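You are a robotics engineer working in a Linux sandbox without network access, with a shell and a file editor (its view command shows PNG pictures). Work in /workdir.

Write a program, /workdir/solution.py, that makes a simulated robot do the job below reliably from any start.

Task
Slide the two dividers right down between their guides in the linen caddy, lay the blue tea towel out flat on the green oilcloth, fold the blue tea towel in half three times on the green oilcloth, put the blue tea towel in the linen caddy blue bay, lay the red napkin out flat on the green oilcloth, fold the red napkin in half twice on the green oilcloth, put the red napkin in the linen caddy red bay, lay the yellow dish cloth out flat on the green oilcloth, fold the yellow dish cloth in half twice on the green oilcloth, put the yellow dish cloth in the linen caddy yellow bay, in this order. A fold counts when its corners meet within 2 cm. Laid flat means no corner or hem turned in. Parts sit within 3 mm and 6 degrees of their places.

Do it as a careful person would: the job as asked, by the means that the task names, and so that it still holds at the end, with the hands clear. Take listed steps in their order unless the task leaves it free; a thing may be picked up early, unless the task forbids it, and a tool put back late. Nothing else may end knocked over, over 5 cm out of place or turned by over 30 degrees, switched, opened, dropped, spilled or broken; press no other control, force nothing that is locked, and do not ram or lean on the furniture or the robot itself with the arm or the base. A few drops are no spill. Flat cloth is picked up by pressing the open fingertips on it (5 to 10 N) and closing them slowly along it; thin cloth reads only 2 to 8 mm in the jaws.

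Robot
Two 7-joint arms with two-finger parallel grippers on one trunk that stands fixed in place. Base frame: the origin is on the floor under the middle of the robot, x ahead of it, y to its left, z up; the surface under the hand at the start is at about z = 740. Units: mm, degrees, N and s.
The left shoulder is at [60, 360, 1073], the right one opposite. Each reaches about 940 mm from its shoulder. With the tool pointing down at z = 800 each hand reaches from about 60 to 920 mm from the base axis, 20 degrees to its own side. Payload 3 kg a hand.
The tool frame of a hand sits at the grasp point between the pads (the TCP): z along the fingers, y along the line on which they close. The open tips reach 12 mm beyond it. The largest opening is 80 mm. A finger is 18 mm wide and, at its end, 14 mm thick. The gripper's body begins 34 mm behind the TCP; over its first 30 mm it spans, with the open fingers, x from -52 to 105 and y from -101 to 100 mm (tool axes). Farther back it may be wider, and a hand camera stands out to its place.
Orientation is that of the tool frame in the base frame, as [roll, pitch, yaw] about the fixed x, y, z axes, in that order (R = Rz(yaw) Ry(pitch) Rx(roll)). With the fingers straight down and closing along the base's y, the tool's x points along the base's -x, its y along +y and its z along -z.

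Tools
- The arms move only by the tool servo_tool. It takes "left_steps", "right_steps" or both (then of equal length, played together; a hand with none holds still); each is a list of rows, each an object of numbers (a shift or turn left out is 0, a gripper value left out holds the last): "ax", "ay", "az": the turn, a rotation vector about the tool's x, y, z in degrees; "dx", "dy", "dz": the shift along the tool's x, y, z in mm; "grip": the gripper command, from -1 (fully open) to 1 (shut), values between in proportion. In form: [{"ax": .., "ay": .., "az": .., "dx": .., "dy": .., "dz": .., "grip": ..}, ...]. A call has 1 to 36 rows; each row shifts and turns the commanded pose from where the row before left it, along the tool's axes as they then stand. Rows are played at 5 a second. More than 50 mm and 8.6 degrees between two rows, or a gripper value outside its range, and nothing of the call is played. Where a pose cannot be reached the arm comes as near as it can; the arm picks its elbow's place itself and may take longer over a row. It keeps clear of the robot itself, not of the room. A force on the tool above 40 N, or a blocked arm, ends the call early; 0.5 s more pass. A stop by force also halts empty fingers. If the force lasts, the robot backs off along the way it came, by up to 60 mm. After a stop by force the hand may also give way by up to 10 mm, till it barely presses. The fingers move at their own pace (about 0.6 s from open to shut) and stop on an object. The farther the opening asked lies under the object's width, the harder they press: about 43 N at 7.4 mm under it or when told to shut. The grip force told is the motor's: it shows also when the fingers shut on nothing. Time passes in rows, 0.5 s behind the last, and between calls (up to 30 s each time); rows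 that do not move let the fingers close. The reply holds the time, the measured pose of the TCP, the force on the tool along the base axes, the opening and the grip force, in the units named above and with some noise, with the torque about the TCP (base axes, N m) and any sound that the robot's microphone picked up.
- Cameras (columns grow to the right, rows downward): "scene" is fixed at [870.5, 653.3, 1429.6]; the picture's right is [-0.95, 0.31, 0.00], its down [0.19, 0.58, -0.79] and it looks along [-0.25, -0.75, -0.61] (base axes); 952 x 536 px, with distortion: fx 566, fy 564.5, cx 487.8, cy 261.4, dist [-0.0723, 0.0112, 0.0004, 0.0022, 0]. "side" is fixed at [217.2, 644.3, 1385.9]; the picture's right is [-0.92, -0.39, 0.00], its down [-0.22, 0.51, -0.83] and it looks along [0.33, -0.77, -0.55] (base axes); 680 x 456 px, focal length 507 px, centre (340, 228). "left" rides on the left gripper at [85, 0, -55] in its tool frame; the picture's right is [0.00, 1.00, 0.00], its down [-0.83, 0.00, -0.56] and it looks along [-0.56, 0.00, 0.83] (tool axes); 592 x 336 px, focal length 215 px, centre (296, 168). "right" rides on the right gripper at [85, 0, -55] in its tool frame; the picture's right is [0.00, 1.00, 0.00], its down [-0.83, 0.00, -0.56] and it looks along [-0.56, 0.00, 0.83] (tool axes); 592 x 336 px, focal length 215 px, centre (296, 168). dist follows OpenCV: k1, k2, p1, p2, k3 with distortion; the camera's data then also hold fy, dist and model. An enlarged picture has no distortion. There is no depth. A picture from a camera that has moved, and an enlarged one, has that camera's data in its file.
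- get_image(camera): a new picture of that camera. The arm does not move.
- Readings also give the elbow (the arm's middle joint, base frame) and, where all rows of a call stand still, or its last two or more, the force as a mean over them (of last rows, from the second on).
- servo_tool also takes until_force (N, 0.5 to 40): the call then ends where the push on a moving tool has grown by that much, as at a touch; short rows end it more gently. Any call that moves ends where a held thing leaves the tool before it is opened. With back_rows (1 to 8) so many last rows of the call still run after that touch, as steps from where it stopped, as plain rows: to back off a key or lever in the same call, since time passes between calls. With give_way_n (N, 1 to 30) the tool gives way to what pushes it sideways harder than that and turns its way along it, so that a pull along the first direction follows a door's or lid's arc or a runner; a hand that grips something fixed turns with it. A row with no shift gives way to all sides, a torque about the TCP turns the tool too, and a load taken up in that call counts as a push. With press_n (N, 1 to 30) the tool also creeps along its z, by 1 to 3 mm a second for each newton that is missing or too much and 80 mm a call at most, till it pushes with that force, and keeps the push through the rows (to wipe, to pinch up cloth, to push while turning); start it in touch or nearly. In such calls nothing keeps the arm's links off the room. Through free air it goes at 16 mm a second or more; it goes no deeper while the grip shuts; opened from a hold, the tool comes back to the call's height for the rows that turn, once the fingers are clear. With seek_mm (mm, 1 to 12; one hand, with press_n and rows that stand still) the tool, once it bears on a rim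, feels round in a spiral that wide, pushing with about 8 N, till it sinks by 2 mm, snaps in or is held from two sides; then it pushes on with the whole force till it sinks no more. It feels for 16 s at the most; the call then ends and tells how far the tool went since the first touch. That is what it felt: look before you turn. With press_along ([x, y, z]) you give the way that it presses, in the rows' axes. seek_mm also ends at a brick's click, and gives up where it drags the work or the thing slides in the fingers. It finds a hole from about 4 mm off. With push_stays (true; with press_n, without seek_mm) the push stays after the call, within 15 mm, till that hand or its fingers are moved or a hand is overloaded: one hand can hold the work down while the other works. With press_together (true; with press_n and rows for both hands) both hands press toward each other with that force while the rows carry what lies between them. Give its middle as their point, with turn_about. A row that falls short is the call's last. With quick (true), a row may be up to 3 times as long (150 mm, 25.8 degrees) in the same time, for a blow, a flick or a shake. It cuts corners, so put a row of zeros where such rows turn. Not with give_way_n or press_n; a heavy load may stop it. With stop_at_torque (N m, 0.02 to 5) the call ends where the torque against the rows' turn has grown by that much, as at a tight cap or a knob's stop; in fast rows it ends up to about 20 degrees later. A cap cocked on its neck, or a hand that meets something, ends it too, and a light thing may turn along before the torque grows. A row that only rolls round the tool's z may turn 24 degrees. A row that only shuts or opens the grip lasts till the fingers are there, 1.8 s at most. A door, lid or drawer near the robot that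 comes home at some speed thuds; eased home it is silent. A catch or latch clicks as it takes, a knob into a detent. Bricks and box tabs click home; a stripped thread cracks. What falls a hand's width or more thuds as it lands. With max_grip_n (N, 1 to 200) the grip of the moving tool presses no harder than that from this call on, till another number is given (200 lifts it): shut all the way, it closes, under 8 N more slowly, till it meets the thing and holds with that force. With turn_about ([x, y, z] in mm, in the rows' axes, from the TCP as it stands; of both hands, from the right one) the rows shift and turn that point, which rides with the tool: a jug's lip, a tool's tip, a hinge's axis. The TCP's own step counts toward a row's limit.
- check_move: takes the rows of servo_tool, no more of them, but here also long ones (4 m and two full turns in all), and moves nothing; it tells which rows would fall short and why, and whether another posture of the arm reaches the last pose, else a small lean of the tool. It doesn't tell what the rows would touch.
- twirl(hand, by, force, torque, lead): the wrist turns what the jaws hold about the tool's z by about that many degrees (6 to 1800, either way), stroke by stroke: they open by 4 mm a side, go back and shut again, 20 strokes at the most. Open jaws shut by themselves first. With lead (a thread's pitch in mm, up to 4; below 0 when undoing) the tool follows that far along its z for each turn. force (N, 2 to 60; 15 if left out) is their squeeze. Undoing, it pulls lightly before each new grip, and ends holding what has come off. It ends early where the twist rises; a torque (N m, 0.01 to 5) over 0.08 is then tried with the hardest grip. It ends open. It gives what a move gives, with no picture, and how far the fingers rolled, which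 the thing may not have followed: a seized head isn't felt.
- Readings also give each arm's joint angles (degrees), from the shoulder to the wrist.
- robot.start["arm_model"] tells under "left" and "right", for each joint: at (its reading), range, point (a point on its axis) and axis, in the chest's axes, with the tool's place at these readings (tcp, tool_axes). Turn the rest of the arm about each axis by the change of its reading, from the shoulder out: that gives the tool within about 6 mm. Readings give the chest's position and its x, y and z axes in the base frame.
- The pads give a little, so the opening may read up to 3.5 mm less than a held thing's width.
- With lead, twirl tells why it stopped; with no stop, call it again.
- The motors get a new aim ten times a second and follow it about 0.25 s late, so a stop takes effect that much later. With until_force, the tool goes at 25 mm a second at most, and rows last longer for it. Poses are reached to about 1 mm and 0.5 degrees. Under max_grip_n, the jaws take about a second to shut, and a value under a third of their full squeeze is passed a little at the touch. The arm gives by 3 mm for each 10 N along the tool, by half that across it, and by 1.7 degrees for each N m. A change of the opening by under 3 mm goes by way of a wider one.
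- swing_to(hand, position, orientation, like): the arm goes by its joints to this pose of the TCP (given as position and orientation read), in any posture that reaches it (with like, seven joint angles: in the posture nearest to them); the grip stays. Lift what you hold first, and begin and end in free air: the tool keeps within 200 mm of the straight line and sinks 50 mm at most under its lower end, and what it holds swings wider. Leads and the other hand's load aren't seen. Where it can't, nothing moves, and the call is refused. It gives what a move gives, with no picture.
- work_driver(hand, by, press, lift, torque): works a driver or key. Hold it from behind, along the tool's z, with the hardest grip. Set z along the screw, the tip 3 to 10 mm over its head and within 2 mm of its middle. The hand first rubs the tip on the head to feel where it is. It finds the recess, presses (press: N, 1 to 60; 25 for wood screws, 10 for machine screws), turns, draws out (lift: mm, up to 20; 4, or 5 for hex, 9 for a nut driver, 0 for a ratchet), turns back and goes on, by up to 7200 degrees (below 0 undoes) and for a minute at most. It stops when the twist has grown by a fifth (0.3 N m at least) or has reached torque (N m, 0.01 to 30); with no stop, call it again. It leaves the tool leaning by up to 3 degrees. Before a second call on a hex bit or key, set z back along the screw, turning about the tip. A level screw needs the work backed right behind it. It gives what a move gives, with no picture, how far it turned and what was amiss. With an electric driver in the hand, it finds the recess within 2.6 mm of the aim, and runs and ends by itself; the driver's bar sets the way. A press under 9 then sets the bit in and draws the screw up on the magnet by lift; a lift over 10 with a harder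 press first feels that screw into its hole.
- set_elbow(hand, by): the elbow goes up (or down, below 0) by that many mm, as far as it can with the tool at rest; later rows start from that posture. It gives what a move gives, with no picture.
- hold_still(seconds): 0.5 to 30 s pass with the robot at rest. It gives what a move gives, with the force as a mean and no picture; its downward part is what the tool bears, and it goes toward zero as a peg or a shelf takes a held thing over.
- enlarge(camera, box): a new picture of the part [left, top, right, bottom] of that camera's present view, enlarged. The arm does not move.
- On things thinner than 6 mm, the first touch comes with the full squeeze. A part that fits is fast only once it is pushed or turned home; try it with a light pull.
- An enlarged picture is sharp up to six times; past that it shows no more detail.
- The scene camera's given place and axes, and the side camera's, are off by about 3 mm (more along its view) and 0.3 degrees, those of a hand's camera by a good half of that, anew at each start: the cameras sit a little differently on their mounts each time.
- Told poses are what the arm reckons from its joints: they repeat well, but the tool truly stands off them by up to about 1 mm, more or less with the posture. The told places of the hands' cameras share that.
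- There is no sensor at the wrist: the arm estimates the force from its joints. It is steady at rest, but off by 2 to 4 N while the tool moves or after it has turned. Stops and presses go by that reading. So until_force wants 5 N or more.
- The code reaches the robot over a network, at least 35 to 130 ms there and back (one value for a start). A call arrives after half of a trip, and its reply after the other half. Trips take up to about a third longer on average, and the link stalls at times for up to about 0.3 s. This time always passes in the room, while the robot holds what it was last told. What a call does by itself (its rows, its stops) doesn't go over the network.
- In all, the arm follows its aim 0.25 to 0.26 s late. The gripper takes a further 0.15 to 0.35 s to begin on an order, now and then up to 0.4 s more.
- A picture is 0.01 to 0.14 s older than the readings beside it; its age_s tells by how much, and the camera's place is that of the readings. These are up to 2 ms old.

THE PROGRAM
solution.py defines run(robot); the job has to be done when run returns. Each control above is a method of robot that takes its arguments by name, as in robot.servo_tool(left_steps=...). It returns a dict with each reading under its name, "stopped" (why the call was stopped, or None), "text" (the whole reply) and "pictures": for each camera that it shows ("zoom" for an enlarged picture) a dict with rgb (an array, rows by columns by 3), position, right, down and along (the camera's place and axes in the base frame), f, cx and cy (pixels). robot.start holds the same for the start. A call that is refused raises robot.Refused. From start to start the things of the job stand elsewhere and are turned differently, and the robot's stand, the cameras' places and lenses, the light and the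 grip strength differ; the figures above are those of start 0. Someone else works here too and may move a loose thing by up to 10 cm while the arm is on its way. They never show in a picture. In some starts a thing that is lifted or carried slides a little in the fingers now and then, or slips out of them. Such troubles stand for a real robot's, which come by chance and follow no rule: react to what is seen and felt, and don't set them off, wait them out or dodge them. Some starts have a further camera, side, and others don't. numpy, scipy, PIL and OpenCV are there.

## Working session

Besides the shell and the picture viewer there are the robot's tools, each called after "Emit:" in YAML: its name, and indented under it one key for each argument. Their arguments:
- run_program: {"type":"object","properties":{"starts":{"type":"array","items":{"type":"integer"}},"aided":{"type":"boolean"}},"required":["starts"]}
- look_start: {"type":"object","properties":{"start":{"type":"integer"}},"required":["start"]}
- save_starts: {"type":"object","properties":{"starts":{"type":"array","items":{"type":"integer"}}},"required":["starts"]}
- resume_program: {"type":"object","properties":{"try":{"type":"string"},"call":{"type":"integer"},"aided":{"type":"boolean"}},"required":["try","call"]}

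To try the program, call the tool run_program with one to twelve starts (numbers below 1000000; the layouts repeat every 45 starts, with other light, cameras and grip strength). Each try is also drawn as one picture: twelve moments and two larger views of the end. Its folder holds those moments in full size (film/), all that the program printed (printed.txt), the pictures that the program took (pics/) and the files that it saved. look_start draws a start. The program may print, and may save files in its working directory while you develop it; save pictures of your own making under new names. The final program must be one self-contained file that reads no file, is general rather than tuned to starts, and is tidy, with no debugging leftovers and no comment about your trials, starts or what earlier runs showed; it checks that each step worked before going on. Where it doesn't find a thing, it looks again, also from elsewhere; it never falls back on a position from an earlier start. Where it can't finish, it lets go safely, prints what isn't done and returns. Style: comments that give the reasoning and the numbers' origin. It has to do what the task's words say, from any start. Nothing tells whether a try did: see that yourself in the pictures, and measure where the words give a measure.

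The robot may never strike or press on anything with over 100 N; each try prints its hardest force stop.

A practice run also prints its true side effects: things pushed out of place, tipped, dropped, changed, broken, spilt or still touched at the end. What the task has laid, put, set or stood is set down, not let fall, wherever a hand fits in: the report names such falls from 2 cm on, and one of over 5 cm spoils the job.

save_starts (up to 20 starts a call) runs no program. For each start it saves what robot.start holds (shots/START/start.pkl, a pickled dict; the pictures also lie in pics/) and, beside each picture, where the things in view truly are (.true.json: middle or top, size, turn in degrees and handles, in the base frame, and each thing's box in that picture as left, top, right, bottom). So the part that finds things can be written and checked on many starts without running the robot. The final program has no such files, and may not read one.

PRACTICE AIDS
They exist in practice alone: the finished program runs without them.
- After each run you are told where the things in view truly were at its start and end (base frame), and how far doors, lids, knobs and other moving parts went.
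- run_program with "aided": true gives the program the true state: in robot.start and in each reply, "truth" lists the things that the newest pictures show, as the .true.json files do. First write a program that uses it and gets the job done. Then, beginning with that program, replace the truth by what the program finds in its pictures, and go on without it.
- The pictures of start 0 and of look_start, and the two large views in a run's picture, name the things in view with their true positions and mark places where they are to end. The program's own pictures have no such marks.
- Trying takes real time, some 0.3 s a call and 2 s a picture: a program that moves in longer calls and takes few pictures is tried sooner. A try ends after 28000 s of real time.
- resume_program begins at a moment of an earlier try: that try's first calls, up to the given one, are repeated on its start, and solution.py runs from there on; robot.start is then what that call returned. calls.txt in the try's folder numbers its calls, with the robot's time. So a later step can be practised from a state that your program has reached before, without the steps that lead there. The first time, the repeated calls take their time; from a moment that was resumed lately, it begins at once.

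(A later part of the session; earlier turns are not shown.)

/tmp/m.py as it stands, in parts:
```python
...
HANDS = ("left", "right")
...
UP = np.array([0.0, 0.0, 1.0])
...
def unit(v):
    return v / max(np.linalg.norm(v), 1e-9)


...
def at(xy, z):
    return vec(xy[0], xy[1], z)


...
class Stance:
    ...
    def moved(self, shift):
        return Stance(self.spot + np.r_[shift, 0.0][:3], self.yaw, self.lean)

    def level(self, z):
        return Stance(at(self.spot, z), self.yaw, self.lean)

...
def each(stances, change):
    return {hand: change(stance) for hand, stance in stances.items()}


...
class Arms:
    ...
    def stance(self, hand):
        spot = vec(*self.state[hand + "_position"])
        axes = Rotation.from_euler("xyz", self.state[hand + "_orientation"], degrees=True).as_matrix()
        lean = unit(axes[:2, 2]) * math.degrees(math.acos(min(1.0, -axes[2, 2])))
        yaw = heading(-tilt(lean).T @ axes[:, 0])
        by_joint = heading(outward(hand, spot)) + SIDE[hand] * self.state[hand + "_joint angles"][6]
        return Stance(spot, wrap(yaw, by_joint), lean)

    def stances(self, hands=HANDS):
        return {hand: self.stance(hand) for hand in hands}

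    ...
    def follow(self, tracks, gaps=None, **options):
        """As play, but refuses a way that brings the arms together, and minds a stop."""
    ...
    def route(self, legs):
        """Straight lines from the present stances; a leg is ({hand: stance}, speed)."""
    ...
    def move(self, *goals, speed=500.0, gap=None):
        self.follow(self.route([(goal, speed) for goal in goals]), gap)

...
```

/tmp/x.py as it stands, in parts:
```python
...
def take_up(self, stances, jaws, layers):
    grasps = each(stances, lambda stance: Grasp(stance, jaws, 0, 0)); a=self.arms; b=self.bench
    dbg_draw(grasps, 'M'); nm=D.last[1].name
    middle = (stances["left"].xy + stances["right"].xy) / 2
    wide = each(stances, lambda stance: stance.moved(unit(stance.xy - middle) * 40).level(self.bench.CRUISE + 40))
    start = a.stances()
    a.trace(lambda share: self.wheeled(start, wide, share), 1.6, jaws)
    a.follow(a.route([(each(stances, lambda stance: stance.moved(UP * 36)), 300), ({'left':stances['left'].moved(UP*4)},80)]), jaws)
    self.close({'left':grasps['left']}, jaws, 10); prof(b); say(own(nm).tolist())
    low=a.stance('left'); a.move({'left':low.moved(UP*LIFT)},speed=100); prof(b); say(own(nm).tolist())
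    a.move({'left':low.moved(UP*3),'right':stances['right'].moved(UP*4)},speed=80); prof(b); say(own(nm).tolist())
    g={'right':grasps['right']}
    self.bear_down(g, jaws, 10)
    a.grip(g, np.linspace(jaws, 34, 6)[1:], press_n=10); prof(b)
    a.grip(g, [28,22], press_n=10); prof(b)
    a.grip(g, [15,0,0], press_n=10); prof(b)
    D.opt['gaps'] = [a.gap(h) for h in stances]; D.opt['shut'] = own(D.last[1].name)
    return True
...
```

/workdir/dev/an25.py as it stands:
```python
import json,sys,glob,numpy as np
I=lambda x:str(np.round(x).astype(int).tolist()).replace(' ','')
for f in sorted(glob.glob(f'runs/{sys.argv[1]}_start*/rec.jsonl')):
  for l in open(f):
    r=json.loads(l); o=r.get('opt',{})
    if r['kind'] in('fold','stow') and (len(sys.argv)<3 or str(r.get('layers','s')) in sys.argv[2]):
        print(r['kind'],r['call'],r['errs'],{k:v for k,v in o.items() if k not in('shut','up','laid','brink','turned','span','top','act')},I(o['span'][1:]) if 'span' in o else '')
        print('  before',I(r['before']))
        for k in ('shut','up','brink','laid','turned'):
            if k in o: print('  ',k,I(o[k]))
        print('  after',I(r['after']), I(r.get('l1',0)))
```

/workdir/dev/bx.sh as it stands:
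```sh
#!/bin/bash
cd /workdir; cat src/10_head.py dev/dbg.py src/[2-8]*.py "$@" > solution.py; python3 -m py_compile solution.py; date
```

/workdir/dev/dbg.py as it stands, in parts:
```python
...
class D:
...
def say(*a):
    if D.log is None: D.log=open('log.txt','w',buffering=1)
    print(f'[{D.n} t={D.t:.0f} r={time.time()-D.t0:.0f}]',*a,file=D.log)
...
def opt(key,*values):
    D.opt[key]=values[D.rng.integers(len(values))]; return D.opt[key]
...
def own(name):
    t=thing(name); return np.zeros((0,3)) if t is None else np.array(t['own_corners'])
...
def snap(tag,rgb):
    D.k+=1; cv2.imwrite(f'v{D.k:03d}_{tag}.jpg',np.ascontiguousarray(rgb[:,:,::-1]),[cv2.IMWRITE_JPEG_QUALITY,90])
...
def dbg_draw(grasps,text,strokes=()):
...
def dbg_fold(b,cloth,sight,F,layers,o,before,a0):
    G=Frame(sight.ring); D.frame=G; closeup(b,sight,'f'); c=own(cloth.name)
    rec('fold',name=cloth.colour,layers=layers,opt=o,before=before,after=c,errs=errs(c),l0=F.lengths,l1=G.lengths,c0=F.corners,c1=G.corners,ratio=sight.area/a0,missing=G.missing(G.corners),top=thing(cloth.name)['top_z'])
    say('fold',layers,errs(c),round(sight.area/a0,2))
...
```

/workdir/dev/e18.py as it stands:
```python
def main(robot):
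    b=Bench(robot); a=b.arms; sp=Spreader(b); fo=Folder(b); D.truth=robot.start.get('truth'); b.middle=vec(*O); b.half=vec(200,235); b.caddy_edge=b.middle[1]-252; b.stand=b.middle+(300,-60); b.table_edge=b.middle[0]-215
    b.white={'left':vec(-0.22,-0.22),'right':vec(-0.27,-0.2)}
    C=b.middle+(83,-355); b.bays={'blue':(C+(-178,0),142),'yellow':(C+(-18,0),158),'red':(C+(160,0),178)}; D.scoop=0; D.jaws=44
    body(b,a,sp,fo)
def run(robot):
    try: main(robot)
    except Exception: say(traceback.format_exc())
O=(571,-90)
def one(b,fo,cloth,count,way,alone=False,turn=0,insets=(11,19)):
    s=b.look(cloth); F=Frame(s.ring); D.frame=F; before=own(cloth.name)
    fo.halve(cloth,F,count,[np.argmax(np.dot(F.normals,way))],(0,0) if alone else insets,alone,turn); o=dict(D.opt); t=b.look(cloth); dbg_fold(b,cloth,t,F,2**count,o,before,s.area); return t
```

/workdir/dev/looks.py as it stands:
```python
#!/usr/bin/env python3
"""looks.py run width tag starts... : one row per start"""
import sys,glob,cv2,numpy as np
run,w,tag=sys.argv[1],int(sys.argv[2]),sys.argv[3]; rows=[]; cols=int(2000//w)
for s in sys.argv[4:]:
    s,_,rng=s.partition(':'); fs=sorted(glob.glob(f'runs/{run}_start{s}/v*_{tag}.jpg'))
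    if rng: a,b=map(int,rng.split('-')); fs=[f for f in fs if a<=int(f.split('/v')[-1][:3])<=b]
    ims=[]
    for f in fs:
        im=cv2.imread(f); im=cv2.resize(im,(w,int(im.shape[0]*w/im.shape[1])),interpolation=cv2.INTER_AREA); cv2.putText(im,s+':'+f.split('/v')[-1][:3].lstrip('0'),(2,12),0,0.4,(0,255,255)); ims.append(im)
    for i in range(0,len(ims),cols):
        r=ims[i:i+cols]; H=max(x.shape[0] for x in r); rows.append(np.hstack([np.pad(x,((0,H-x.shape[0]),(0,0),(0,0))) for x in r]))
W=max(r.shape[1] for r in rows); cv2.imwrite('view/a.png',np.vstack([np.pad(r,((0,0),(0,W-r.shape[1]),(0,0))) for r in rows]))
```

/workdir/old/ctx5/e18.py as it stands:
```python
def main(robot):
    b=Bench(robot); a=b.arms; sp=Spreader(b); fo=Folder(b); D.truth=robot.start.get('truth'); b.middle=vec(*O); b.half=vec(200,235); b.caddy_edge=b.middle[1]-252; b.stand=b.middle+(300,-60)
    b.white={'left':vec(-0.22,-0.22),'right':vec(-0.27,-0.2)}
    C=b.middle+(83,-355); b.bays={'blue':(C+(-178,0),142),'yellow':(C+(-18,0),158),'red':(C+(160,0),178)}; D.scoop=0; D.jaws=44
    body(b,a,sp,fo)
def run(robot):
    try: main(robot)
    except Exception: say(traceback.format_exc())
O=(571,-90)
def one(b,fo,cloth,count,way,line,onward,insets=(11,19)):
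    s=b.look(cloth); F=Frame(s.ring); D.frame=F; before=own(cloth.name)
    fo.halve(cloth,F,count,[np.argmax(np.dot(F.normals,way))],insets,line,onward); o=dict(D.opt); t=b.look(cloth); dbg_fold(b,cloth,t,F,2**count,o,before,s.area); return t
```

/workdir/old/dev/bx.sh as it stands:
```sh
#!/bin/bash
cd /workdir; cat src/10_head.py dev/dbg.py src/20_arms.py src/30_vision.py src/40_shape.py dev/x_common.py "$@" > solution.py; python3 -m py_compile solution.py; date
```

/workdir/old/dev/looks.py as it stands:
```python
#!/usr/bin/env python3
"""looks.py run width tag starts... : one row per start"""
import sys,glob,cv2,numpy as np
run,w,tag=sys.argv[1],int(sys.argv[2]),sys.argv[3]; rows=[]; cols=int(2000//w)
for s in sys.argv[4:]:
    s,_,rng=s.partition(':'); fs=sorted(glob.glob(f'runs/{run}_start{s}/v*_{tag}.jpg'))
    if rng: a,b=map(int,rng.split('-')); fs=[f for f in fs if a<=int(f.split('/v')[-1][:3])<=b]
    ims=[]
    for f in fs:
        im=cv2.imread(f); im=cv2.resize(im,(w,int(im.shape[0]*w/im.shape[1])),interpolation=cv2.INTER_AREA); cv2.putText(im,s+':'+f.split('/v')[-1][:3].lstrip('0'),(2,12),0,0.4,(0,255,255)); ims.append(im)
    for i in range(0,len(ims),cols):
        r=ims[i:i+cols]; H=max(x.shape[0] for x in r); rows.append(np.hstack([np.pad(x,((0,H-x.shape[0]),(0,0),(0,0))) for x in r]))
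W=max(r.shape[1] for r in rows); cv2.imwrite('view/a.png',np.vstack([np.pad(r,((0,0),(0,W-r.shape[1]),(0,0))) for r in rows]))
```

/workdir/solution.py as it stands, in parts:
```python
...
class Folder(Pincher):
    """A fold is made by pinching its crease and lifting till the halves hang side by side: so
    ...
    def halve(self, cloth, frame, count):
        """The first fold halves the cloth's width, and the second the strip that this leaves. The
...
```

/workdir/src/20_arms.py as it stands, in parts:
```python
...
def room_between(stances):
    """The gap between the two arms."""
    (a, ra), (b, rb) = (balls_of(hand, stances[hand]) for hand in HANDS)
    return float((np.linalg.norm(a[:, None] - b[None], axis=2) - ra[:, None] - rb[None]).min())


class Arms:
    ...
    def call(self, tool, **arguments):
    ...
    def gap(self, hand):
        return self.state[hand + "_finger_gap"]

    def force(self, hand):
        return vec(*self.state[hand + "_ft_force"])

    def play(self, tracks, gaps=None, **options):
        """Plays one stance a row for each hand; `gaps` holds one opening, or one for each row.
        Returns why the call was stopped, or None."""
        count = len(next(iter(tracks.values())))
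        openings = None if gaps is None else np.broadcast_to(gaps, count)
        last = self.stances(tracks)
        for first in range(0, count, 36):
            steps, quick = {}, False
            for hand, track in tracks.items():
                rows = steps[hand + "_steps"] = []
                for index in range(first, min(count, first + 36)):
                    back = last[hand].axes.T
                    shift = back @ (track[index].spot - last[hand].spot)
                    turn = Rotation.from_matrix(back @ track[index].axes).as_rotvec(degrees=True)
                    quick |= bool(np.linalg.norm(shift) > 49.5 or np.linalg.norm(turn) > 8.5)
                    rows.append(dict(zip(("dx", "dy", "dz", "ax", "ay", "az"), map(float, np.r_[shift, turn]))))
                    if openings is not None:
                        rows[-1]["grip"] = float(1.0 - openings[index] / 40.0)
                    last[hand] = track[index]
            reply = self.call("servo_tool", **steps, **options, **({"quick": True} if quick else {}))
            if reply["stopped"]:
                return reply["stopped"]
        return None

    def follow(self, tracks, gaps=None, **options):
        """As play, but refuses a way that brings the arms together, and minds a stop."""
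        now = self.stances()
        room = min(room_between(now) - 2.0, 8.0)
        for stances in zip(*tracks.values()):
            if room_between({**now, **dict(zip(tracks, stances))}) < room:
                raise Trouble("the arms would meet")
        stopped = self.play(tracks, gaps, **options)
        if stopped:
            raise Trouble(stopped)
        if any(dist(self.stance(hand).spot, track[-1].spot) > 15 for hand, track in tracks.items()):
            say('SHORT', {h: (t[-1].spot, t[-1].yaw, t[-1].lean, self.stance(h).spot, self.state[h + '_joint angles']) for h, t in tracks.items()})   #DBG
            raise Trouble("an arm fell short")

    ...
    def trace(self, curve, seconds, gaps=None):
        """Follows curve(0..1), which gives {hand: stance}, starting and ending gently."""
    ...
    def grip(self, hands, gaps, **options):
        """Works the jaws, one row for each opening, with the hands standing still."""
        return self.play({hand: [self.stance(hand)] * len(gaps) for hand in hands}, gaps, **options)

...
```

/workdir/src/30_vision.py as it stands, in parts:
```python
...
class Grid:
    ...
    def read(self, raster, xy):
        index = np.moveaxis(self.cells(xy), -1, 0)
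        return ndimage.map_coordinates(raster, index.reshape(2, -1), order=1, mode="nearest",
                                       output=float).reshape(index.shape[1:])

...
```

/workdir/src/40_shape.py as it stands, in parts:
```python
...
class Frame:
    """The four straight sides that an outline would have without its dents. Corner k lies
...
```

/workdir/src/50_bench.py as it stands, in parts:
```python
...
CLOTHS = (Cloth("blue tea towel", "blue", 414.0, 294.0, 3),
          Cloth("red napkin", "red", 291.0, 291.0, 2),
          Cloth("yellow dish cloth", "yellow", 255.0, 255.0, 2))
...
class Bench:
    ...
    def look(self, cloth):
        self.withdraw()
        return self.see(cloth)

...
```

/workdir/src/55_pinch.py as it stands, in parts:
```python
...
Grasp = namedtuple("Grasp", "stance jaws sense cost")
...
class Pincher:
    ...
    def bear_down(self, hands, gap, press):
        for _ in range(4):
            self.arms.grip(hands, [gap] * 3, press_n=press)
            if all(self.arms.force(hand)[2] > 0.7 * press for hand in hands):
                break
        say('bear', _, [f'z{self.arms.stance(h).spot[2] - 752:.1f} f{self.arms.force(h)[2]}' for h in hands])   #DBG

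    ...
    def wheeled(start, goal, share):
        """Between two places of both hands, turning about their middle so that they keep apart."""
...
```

Emit:
resume_program:
  try: "032_start3"
  call: 49
  aided: true

```text
start 3: the program ran to its end; ended at 81 s after 3 calls; force stops 0; side effects: none; picture: runs/036_start3/film.png
truly, at the start (base frame, mm): divider middle [853.0, -146.0, 769.0], turned 83.0 degrees; divider middle [902.0, -152.0, 769.0], turned 83.0 degrees; blue tea towel middle [644.0, -101.0, 758.0], its own corners [[604.0, -214.0, 742.0], [602.0, -99.0, 741.0], [692.0, -20.0, 741.0], [787.0, -167.0, 742.0]], 27% lying open; green oilcloth top [571.0, -90.0, 740.0], turned 90.0 degrees; linen caddy blue bay top [476.0, -445.0, 746.0], turned 90.0 degrees; red napkin middle [509.0, 199.0, 759.0], its own corners [[517.0, 115.0, 741.0], [598.0, 196.0, 768.0], [541.0, 328.0, 752.0], [432.0, 155.0, 741.0]], 28% lying open; linen caddy red bay top [814.0, -445.0, 746.0], turned 90.0 degrees; yellow dish cloth middle [739.0, 265.0, 754.0], its own corners [[854.0, 272.0, 753.0], [804.0, 287.0, 741.0], [624.0, 312.0, 741.0], [703.0, 159.0, 742.0]], 37% lying open; linen caddy yellow bay top [636.0, -445.0, 746.0], turned 90.0 degrees; linen caddy middle [654.0, -445.0, 762.0], turned -90.0 degrees; green baguette pizza middle [566.0, 461.0, 761.0], turned 88.0 degrees; serving board middle [566.0, 495.0, 746.0], turned 90.0 degrees; red baguette pizza middle [566.0, 529.0, 761.0], turned 93.0 degrees; divider stand middle [877.0, -149.0, 750.0], turned 83.0 degrees
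truly, at the end (base frame, mm): divider middle [852.0, -146.0, 769.0], turned 83.0 degrees; divider middle [902.0, -152.0, 769.0], turned 83.0 degrees; blue tea towel middle [549.0, -105.0, 742.0], its own corners [[595.0, -319.0, 741.0], [390.0, 41.0, 750.0], [395.0, 37.0, 750.0], [597.0, -318.0, 745.0]], 51% lying open; green oilcloth top [571.0, -90.0, 740.0], turned 90.0 degrees; linen caddy blue bay top [476.0, -445.0, 746.0], turned 90.0 degrees; red napkin middle [510.0, 198.0, 756.0], its own corners [[547.0, 93.0, 745.0], [598.0, 197.0, 769.0], [541.0, 328.0, 753.0], [432.0, 155.0, 741.0]], 30% lying open; linen caddy red bay top [814.0, -445.0, 746.0], turned 90.0 degrees; yellow dish cloth middle [739.0, 265.0, 754.0], its own corners [[854.0, 272.0, 753.0], [804.0, 287.0, 741.0], [624.0, 312.0, 741.0], [703.0, 159.0, 742.0]], 37% lying open; linen caddy yellow bay top [636.0, -445.0, 746.0], turned 90.0 degrees; divider stand middle [877.0, -149.0, 750.0], turned 83.0 degrees; linen caddy middle [654.0, -445.0, 762.0], turned -90.0 degrees
```

```bash
cd /workdir; cut -c1-200 runs/036_start3/log.txt; python3 dev/an25.py 036; python3 dev/looks.py 036 490 '[tf]' 3
```

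```text
[2 t=0 r=1] look 1 0.50 own [[595,-319,741],[390,41,750],[395,37,750],[597,-318,745]] open 0.51 top 750.0
[3 t=81 r=3] Traceback (most recent call last):
  File "solution.py", line 1438, in run
    try: main(robot)
         ~~~~^^^^^^^
  File "solution.py", line 1436, in main
    body(b,a,sp,fo)
    ~~~~^^^^^^^^^^^
  File "solution.py", line 1466, in body
    fo.halve(cloth,F,1); o=dict(D.opt); t=b.look(cloth); dbg_fold(b,cloth,t,F,2,o,before,s.area)
    ~~~~~~~~^^^^^^^^^^^
  File "solution.py", line 1362, in halve
    if not self.take_up(stances, jaws, layers):
           ~~~~~~~~~~~~^^^^^^^^^^^^^^^^^^^^^^^
  File "solution.py", line 1452, in take_up
    a.follow(a.route([(each(stances, lambda stance: stance.moved(UP * 36)), 300), ({'left':stances['left'].moved(UP*4)},80)]), jaws)
    ~~~~~~~~^^^^^^^^^^^^^^^^^^^^^^^^^^^^^^^^^^^^^^^^^^^^^^^^^^^^^^^^^^^^^^^^^^^^^^^^^^^^^^^^^^^^^^^^^^^^^^^^^^^^^^^^^^^^^^^^^^^^^^^^
  File "solution.py", line 307, in follow
    raise Trouble("the arms would meet")
<run_path>.Trouble: the arms would meet
Traceback (most recent call last):
  File "/workdir/dev/looks.py", line 13, in <module>
    W=max(r.shape[1] for r in rows); cv2.imwrite('view/a.png',np.vstack([np.pad(r,((0,0),(0,W-r.shape[1]),(0,0))) for r in rows]))
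ValueError: max() iterable argument is empty
```

View /workdir/view/a.png

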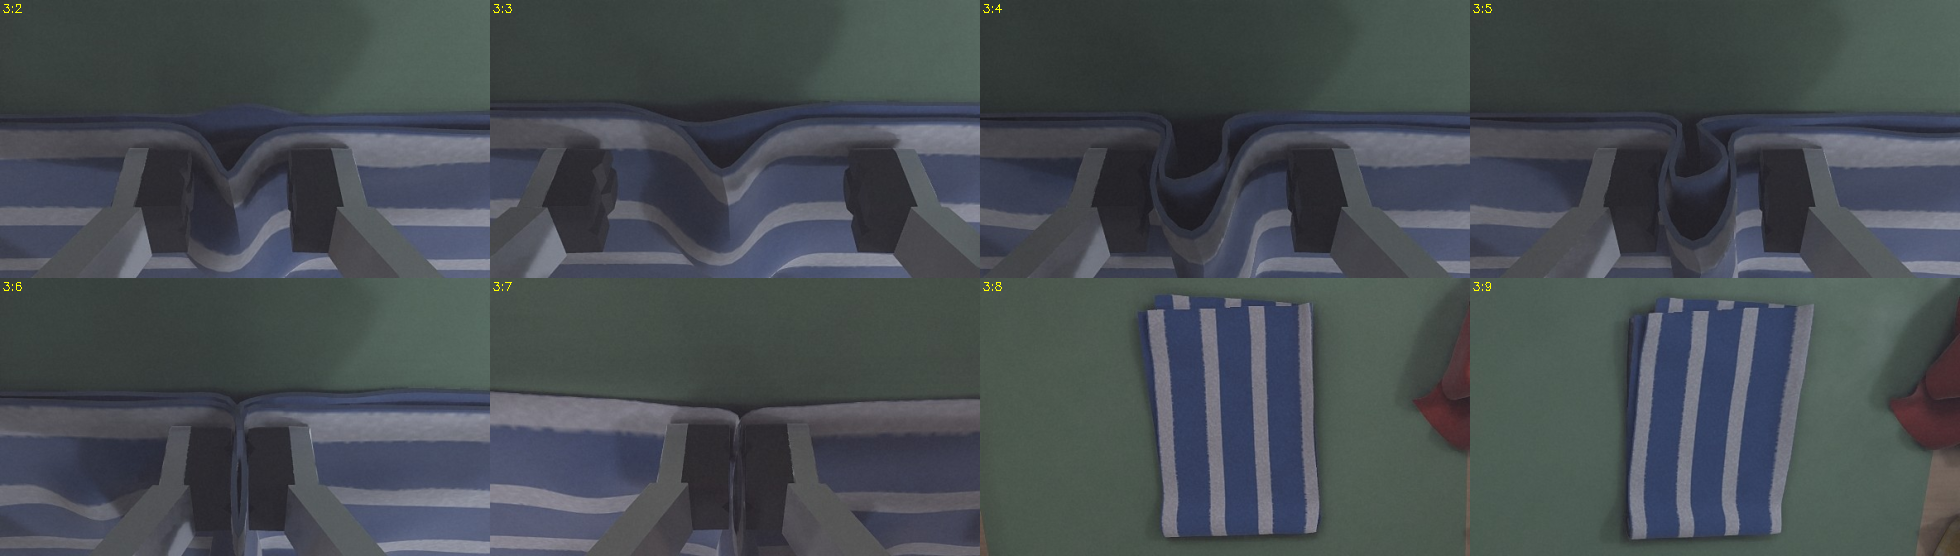

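```bash
cd /workdir; python3 - <<'E'
s=open('/tmp/x.py').read()
s=s.replace("""    a.follow(a.route([(each(stances, lambda stance: stance.moved(UP * 36)), 300), ({'left':stances['left'].moved(UP*4)},80)]), jaws)""",
"""    out=unit(stances['right'].xy-middle)
    a.follow(a.route([({'left':stances['left'].moved(UP*26),'right':stances['right'].moved(at(out*50,36))}, 300), ({'left':stances['left'].moved(UP*4)},80)]), jaws)""")
s=s.replace("""    a.move({'left':low.moved(UP*3),'right':stances['right'].moved(UP*4)},speed=80)""","""    a.move({'left':low.moved(UP*3)},{'right':stances['right'].moved(at(out*35,8))},{'right':stances['right'].moved(UP*6)},speed=80)""")
open('/tmp/x.py','w').write(s)
E
bash dev/bx.sh dev/e18.py /tmp/x.py
```

```text
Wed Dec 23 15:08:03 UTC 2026
```

Emit:
resume_program:
  try: "032_start3"
  call: 49
  aided: true

```text
start 3: the program ran to its end; ended at 93 s after 9 calls; force stops 0; side effects: blue towel is still touched; picture: runs/037_start3/film.png
truly, at the start (base frame, mm): divider middle [853.0, -146.0, 769.0], turned 83.0 degrees; divider middle [902.0, -152.0, 769.0], turned 83.0 degrees; blue tea towel middle [644.0, -101.0, 758.0], its own corners [[604.0, -214.0, 742.0], [602.0, -99.0, 741.0], [692.0, -20.0, 741.0], [787.0, -167.0, 742.0]], 27% lying open; green oilcloth top [571.0, -90.0, 740.0], turned 90.0 degrees; linen caddy blue bay top [476.0, -445.0, 746.0], turned 90.0 degrees; red napkin middle [509.0, 199.0, 759.0], its own corners [[517.0, 115.0, 741.0], [598.0, 196.0, 768.0], [541.0, 328.0, 752.0], [432.0, 155.0, 741.0]], 28% lying open; linen caddy red bay top [814.0, -445.0, 746.0], turned 90.0 degrees; yellow dish cloth middle [739.0, 265.0, 754.0], its own corners [[854.0, 272.0, 753.0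], [804.0, 287.0, 741.0], [624.0, 312.0, 741.0], [703.0, 159.0, 742.0]], 37% lying open; linen caddy yellow bay top [636.0, -445.0, 746.0], turned 90.0 degrees; linen caddy middle [654.0, -445.0, 762.0], turned -90.0 degrees; green baguette pizza middle [566.0, 461.0, 761.0], turned 88.0 degrees; serving board middle [566.0, 495.0, 746.0], turned 90.0 degrees; red baguette pizza middle [566.0, 529.0, 761.0], turned 93.0 degrees; divider stand middle [877.0, -149.0, 750.0], turned 83.0 degrees
truly, at the end (base frame, mm): divider middle [852.0, -146.0, 769.0], turned 83.0 degrees; divider middle [902.0, -152.0, 769.0], turned 83.0 degrees; blue tea towel middle [561.0, -101.0, 748.0], its own corners [[617.0, -303.0, 741.0], [417.0, 47.0, 750.0], [421.0, 42.0, 750.0], [619.0, -301.0, 745.0]], 48% lying open; green oilcloth top [571.0, -90.0, 740.0], turned 90.0 degrees; linen caddy blue bay top [476.0, -445.0, 746.0], turned 90.0 degrees; red napkin middle [510.0, 198.0, 756.0], its own corners [[548.0, 93.0, 745.0], [598.0, 197.0, 769.0], [541.0, 328.0, 753.0], [432.0, 155.0, 741.0]], 30% lying open; linen caddy red bay top [814.0, -445.0, 746.0], turned 90.0 degrees; yellow dish cloth middle [739.0, 265.0, 754.0], its own corners [[854.0, 272.0, 753.0], [804.0, 287.0, 741.0], [624.0, 312.0, 741.0], [703.0, 159.0, 742.0]], 37% lying open; linen caddy yellow bay top [636.0, -445.0, 746.0], turned 90.0 degrees; divider stand middle [877.0, -149.0, 750.0], turned 83.0 degrees; linen caddy middle [654.0, -445.0, 762.0], turned -90.0 degrees
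```

```bash
cd /workdir; cut -c1-200 runs/037_start3/log.txt; python3 dev/an25.py 037; python3 dev/looks.py 037 490 '[tf]' 3
```

```text
[2 t=0 r=1] look 1 0.50 own [[595,-319,741],[390,41,750],[395,37,750],[597,-318,745]] open 0.51 top 750.0
[5 t=84 r=10] bear 0 ['z3.4 f9.8']
[6 t=92 r=37] pinch 58 ['l z3.4 g3.9']
[7 t=92 r=38] [[616.0, -300.0, 741.0], [417.0, 46.0, 750.0], [421.0, 42.0, 750.0], [618.0, -299.0, 745.0]]
[9 t=93 r=43] [[617.0, -303.0, 741.0], [417.0, 47.0, 750.0], [421.0, 42.0, 750.0], [619.0, -301.0, 745.0]]
[9 t=93 r=43] Traceback (most recent call last):
  File "solution.py", line 1438, in run
    try: main(robot)
         ~~~~^^^^^^^
  File "solution.py", line 1436, in main
    body(b,a,sp,fo)
    ~~~~^^^^^^^^^^^
  File "solution.py", line 1467, in body
    fo.halve(cloth,F,1); o=dict(D.opt); t=b.look(cloth); dbg_fold(b,cloth,t,F,2,o,before,s.area)
    ~~~~~~~~^^^^^^^^^^^
  File "solution.py", line 1362, in halve
    if not self.take_up(stances, jaws, layers):
           ~~~~~~~~~~~~^^^^^^^^^^^^^^^^^^^^^^^
  File "solution.py", line 1456, in take_up
    a.move({'left':low.moved(UP*3)},{'right':stances['right'].moved(at(out*35,8))},{'right':stances['right'].moved(UP*6)},speed=80); prof(b); say(own(nm).tolist())
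    ~~~~~~^^^^^^^^^^^^^^^^^^^^^^^^^^^^^^^^^^^^^^^^^^^^^^^^^^^^^^^^^^^^^^^^^^^^^^^^^^^^^^^^^^^^^^^^^^^^^^^^^^^^^^^^^^^^^^^^^^^^^^^^^
  File "solution.py", line 330, in move
    self.follow(self.route([(goal, speed) for goal in goals]), gap)
    ~~~~~~~~~~~^^^^^^^^^^^^^^^^^^^^^^^^^^^^^^^^^^^^^^^^^^^^^^^^^^^^
  File "solution.py", line 307, in follow
    raise Trouble("the arms would meet")
<run_path>.Trouble: the arms would meet
```

View /workdir/view/a.png

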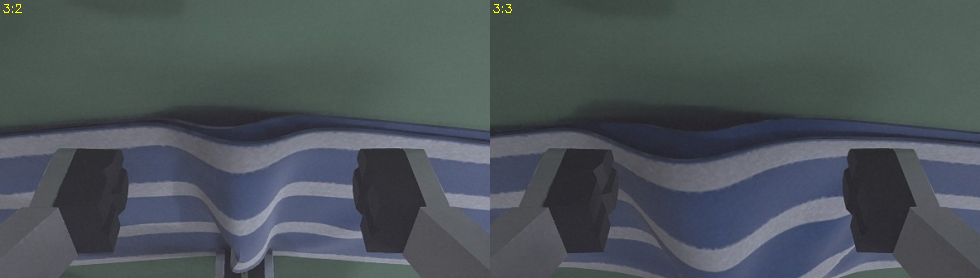

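```bash
cd /workdir; python3 - <<'E'
import re
s=open('src/20_arms.py').read()
s=s.replace('''        """Plays one stance a row for each hand; `gaps` holds one opening, or one for each row.
        Returns why the call was stopped, or None."""
        count = len(next(iter(tracks.values())))
        openings = None if gaps is None else np.broadcast_to(gaps, count)
''','''        """Plays one stance a row for each hand; `gaps` holds one opening, or one for each row,
        for all hands or by hand. Returns why the call was stopped, or None."""
        count = len(next(iter(tracks.values())))
        gaps = gaps if isinstance(gaps, dict) else dict.fromkeys(tracks, gaps)
''')
s=s.replace('''                    if openings is not None:
                        rows[-1]["grip"] = float(1.0 - openings[index] / 40.0)
''','''                    if gaps[hand] is not None:
                        rows[-1]["grip"] = float(1.0 - np.broadcast_to(gaps[hand], count)[index] / 40.0)
''')
s=s.replace("room = min(room_between(now) - 2.0, 8.0)","room = min(room_between(now) - 2.0, 2.0)")
open('src/20_arms.py','w').write(s)
E
cat > /tmp/x.py <<'E'
def prof(b,h='right'): snap('t',b.arms.call('enlarge',camera=h,box=[196,150,396,290])['pictures']['zoom']['rgb'])
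def take_up(self, stances, jaws, layers):
    grasps = each(stances, lambda stance: Grasp(stance, jaws, 0, 0)); a=self.arms; b=self.bench
    dbg_draw(grasps, 'M'); nm=D.last[1].name
    middle = (stances["left"].xy + stances["right"].xy) / 2
    wide = each(stances, lambda stance: stance.moved(unit(stance.xy - middle) * 40).level(self.bench.CRUISE + 40))
    start = a.stances()
    a.trace(lambda share: self.wheeled(start, wide, share), 1.6, jaws)
    a.follow(a.route([(each(stances, lambda stance: stance.moved(UP * rise)), speed) for rise, speed in ((26, 300), (8, 80))]), jaws)
    L={'left':grasps['left']}
    self.bear_down(L, jaws, 10)
    a.grip(L, np.linspace(jaws, jaws-LEAD, 5)[1:], press_n=10); prof(b); say(own(nm).tolist())
    def both(l,r): return a.play({h:[a.stance(h)]*len(r) for h in HANDS},{'left':l,'right':r},press_n=10)
    both([jaws-LEAD]*4,[jaws]*4); prof(b); say([a.force(h) for h in HANDS])
    both([jaws-LEAD]*3,[jaws-4,jaws-8,jaws-12]); prof(b)
    both([jaws-LEAD-1,jaws-LEAD-3,32],[jaws-17,jaws-22,32]); prof(b)
    a.grip(grasps, [27,22], press_n=10); prof(b)
    a.grip(grasps, [15,0,0], press_n=10); prof(b)
    D.opt['gaps'] = [a.gap(h) for h in stances]; D.opt['shut'] = own(D.last[1].name)
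    return True
Folder.take_up=take_up; JAWS={2:(58,)}; LEAD=18
def body(b,a,sp,fo):
    cloth=CLOTHS[0]._replace(folds=2); s=b.look(cloth); F=Frame(s.ring); D.frame=F; before=own(cloth.name)
    fo.halve(cloth,F,1); o=dict(D.opt); t=b.look(cloth); dbg_fold(b,cloth,t,F,2,o,before,s.area)
E
bash dev/bx.sh dev/e18.py /tmp/x.py
```

```text
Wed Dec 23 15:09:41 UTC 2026
```

Emit:
resume_program:
  try: "032_start3"
  call: 49
  aided: true

```text
start 3: the program ran to its end; ended at 119 s after 29 calls; force stops 0; side effects: none; picture: runs/038_start3/film.png
truly, at the start (base frame, mm): divider middle [853.0, -146.0, 769.0], turned 83.0 degrees; divider middle [902.0, -152.0, 769.0], turned 83.0 degrees; blue tea towel middle [644.0, -101.0, 758.0], its own corners [[604.0, -214.0, 742.0], [602.0, -99.0, 741.0], [692.0, -20.0, 741.0], [787.0, -167.0, 742.0]], 27% lying open; green oilcloth top [571.0, -90.0, 740.0], turned 90.0 degrees; linen caddy blue bay top [476.0, -445.0, 746.0], turned 90.0 degrees; red napkin middle [509.0, 199.0, 759.0], its own corners [[517.0, 115.0, 741.0], [598.0, 196.0, 768.0], [541.0, 328.0, 752.0], [432.0, 155.0, 741.0]], 28% lying open; linen caddy red bay top [814.0, -445.0, 746.0], turned 90.0 degrees; yellow dish cloth middle [739.0, 265.0, 754.0], its own corners [[854.0, 272.0, 753.0], [804.0, 287.0, 741.0], [624.0, 312.0, 741.0], [703.0, 159.0, 742.0]], 37% lying open; linen caddy yellow bay top [636.0, -445.0, 746.0], turned 90.0 degrees; linen caddy middle [654.0, -445.0, 762.0], turned -90.0 degrees; green baguette pizza middle [566.0, 461.0, 761.0], turned 88.0 degrees; serving board middle [566.0, 495.0, 746.0], turned 90.0 degrees; red baguette pizza middle [566.0, 529.0, 761.0], turned 93.0 degrees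; divider stand middle [877.0, -149.0, 750.0], turned 83.0 degrees
truly, at the end (base frame, mm): divider middle [852.0, -146.0, 769.0], turned 83.0 degrees; divider middle [902.0, -152.0, 769.0], turned 83.0 degrees; blue tea towel middle [555.0, -53.0, 744.0], its own corners [[431.0, -47.0, 741.0], [427.0, -62.0, 743.0], [467.0, -145.0, 741.0], [452.0, -110.0, 741.0]], 31% lying open; green oilcloth top [571.0, -90.0, 740.0], turned 90.0 degrees; linen caddy blue bay top [476.0, -445.0, 746.0], turned 90.0 degrees; red napkin middle [510.0, 198.0, 756.0], its own corners [[547.0, 93.0, 745.0], [598.0, 197.0, 769.0], [541.0, 328.0, 753.0], [432.0, 155.0, 741.0]], 30% lying open; linen caddy red bay top [814.0, -445.0, 746.0], turned 90.0 degrees; yellow dish cloth middle [739.0, 265.0, 754.0], its own corners [[854.0, 272.0, 753.0], [804.0, 287.0, 741.0], [624.0, 312.0, 741.0], [703.0, 159.0, 742.0]], 37% lying open; linen caddy yellow bay top [636.0, -445.0, 746.0], turned 90.0 degrees; linen caddy middle [654.0, -445.0, 762.0], turned -90.0 degrees
```

```bash
cd /workdir; cut -c1-200 runs/038_start3/log.txt; python3 dev/an25.py 038; python3 dev/looks.py 038 490 '[tf]' 3
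```

```text
[2 t=0 r=1] look 1 0.50 own [[595,-319,741],[390,41,750],[395,37,750],[597,-318,745]] open 0.51 top 750.0
[6 t=85 r=10] bear 1 ['z3.4 f8.3']
[8 t=88 r=19] [[599.0, -314.0, 741.0], [397.0, 40.0, 750.0], [402.0, 37.0, 750.0], [601.0, -313.0, 745.0]]
[10 t=89 r=25] [array([1.3, 3.3, 8.7]), array([-3.4, -1.5,  7.9])]
[25 t=118 r=119] elbow right [10.1, 19.1, -3.7, 85.0, 3.6, 99.0, 6.1]
[27 t=118 r=121] look 8 0.31 own [[431,-47,741],[427,-62,743],[467,-145,741],[452,-110,741]] open 0.31 top 764.0
[29 t=118 r=122] fold 2 [16, 38, 54, 66, 92, 104] 0.62
fold 29 [16, 38, 54, 66, 92, 104] {'jaws': 58, 'gaps': [3.5, 9.8], 'upgap': [3.5, 9.4]} [30,126,10]
  before [[595,-319,741],[390,41,750],[395,37,750],[597,-318,745]]
   shut [[586,-296,741],[401,20,750],[406,16,750],[589,-295,745]]
   up [[565,-131,741],[523,-93,742],[480,-114,765],[516,-130,750]]
   brink [[369,-39,741],[362,-53,741],[306,-136,770],[330,-108,754]]
   laid [[431,-47,741],[426,-62,743],[467,-146,741],[452,-110,741]]
  after [[431,-47,741],[427,-62,743],[467,-145,741],[452,-110,741]] [146,215,210,255]
```

View /workdir/view/a.png

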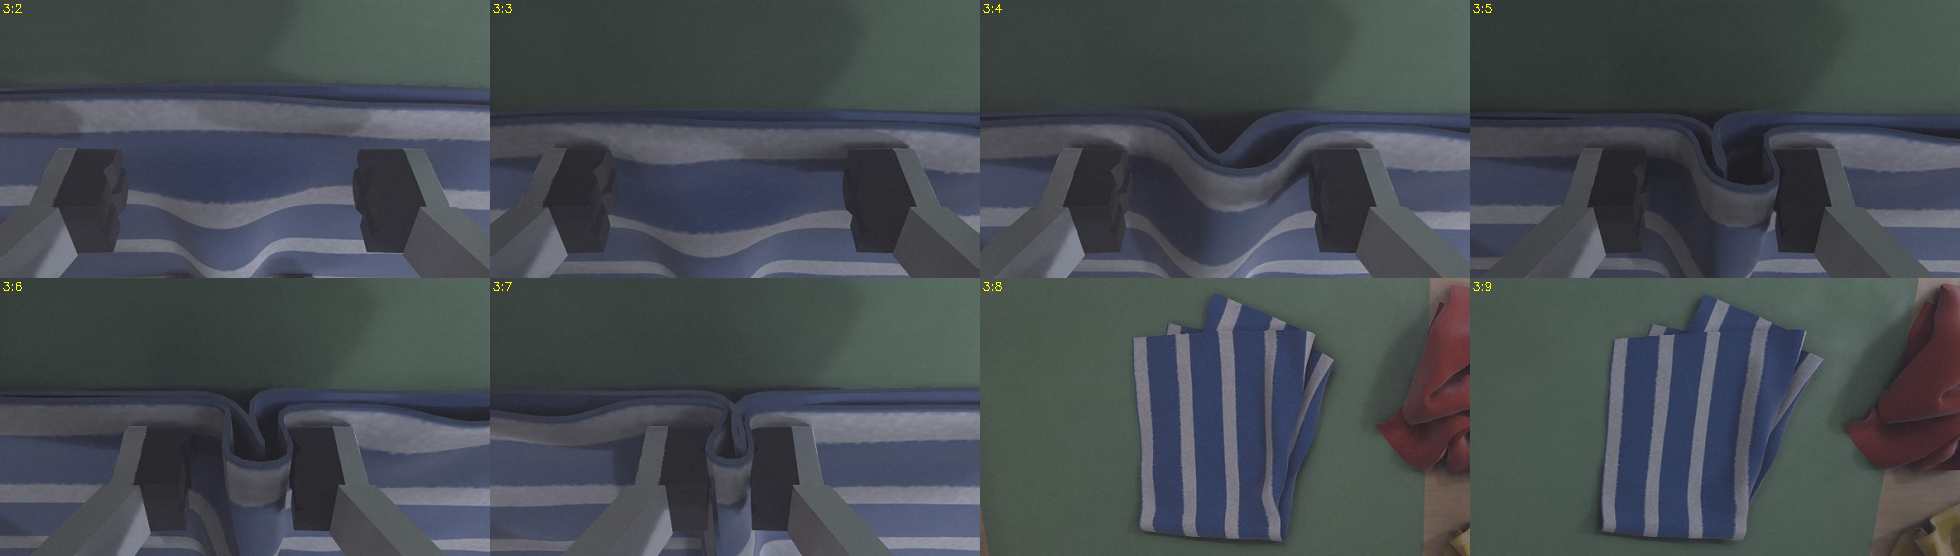

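```bash
cd /workdir; python3 - <<'E'
s=open('/tmp/x.py').read()
s=s.replace("both([jaws-LEAD-1,jaws-LEAD-3,32],[jaws-17,jaws-22,32]); prof(b)","both([jaws-LEAD-3,jaws-LEAD-7,jaws-32,40,34],[jaws-18,jaws-25,jaws-32,40,34]); prof(b)").replace("JAWS={2:(58,)}","JAWS={2:(78,)}")
open('/tmp/x.py','w').write(s)
E
bash dev/bx.sh dev/e18.py /tmp/x.py
```

```text
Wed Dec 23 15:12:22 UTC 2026
```

Emit:
resume_program:
  try: "032_start3"
  call: 49
  aided: true

```text
start 3: the program ran to its end; ended at 121 s after 29 calls; force stops 0; side effects: none; picture: runs/039_start3/film.png
truly, at the start (base frame, mm): divider middle [853.0, -146.0, 769.0], turned 83.0 degrees; divider middle [902.0, -152.0, 769.0], turned 83.0 degrees; blue tea towel middle [644.0, -101.0, 758.0], its own corners [[604.0, -214.0, 742.0], [602.0, -99.0, 741.0], [692.0, -20.0, 741.0], [787.0, -167.0, 742.0]], 27% lying open; green oilcloth top [571.0, -90.0, 740.0], turned 90.0 degrees; linen caddy blue bay top [476.0, -445.0, 746.0], turned 90.0 degrees; red napkin middle [509.0, 199.0, 759.0], its own corners [[517.0, 115.0, 741.0], [598.0, 196.0, 768.0], [541.0, 328.0, 752.0], [432.0, 155.0, 741.0]], 28% lying open; linen caddy red bay top [814.0, -445.0, 746.0], turned 90.0 degrees; yellow dish cloth middle [739.0, 265.0, 754.0], its own corners [[854.0, 272.0, 753.0], [804.0, 287.0, 741.0], [624.0, 312.0, 741.0], [703.0, 159.0, 742.0]], 37% lying open; linen caddy yellow bay top [636.0, -445.0, 746.0], turned 90.0 degrees; linen caddy middle [654.0, -445.0, 762.0], turned -90.0 degrees; green baguette pizza middle [566.0, 461.0, 761.0], turned 88.0 degrees; serving board middle [566.0, 495.0, 746.0], turned 90.0 degrees; red baguette pizza middle [566.0, 529.0, 761.0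], turned 93.0 degrees; divider stand middle [877.0, -149.0, 750.0], turned 83.0 degrees
truly, at the end (base frame, mm): divider middle [852.0, -146.0, 769.0], turned 83.0 degrees; divider middle [902.0, -152.0, 769.0], turned 83.0 degrees; blue tea towel middle [561.0, -72.0, 744.0], its own corners [[467.0, -147.0, 748.0], [445.0, -116.0, 750.0], [463.0, -137.0, 747.0], [467.0, -144.0, 741.0]], 26% lying open; green oilcloth top [571.0, -90.0, 740.0], turned 90.0 degrees; linen caddy blue bay top [476.0, -445.0, 746.0], turned 90.0 degrees; red napkin middle [510.0, 198.0, 756.0], its own corners [[547.0, 93.0, 745.0], [598.0, 197.0, 769.0], [541.0, 328.0, 753.0], [432.0, 155.0, 741.0]], 30% lying open; linen caddy red bay top [814.0, -445.0, 746.0], turned 90.0 degrees; yellow dish cloth middle [739.0, 265.0, 754.0], its own corners [[854.0, 272.0, 753.0], [804.0, 287.0, 741.0], [624.0, 312.0, 741.0], [703.0, 159.0, 742.0]], 37% lying open; linen caddy yellow bay top [636.0, -445.0, 746.0], turned 90.0 degrees; linen caddy middle [654.0, -445.0, 762.0], turned -90.0 degrees
```

```bash
cd /workdir; cut -c1-200 runs/039_start3/log.txt; python3 dev/an25.py 039; python3 dev/looks.py 039 490 '[tf]' 3
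```

```text
[2 t=0 r=1] look 1 0.50 own [[595,-319,741],[390,41,750],[395,37,750],[597,-318,745]] open 0.51 top 750.0
[6 t=86 r=11] bear 1 ['z3.5 f7.5']
[8 t=89 r=20] [[599.0, -314.0, 741.0], [399.0, 41.0, 750.0], [403.0, 37.0, 750.0], [601.0, -313.0, 745.0]]
[10 t=91 r=27] [array([-1.8,  3.3,  9.9]), array([-4.5, -0.6,  7.7])]
[25 t=120 r=115] elbow right [10.1, 18.9, -3.7, 85.4, 3.6, 98.8, 6.5]
[27 t=120 r=116] look 8 0.27 own [[467,-147,748],[445,-116,750],[463,-137,747],[467,-144,741]] open 0.26 top 757.0
[29 t=120 r=117] fold 2 [3, 8, 11, 28, 36, 38] 0.54
fold 29 [3, 8, 11, 28, 36, 38] {'jaws': 78, 'gaps': [6.2, 11.3], 'upgap': [3.5, 8.2]} [30,126,10]
  before [[595,-319,741],[390,41,750],[395,37,750],[597,-318,745]]
   shut [[580,-292,741],[412,18,750],[416,12,750],[583,-291,745]]
   up [[486,-125,751],[497,-105,743],[485,-108,755],[490,-142,752]]
   brink [[305,-137,758],[309,-116,744],[295,-130,762],[324,-140,757]]
   laid [[467,-147,748],[445,-116,750],[463,-137,747],[467,-144,741]]
  after [[467,-147,748],[445,-116,750],[463,-137,747],[467,-144,741]] [146,207,159,227]
```

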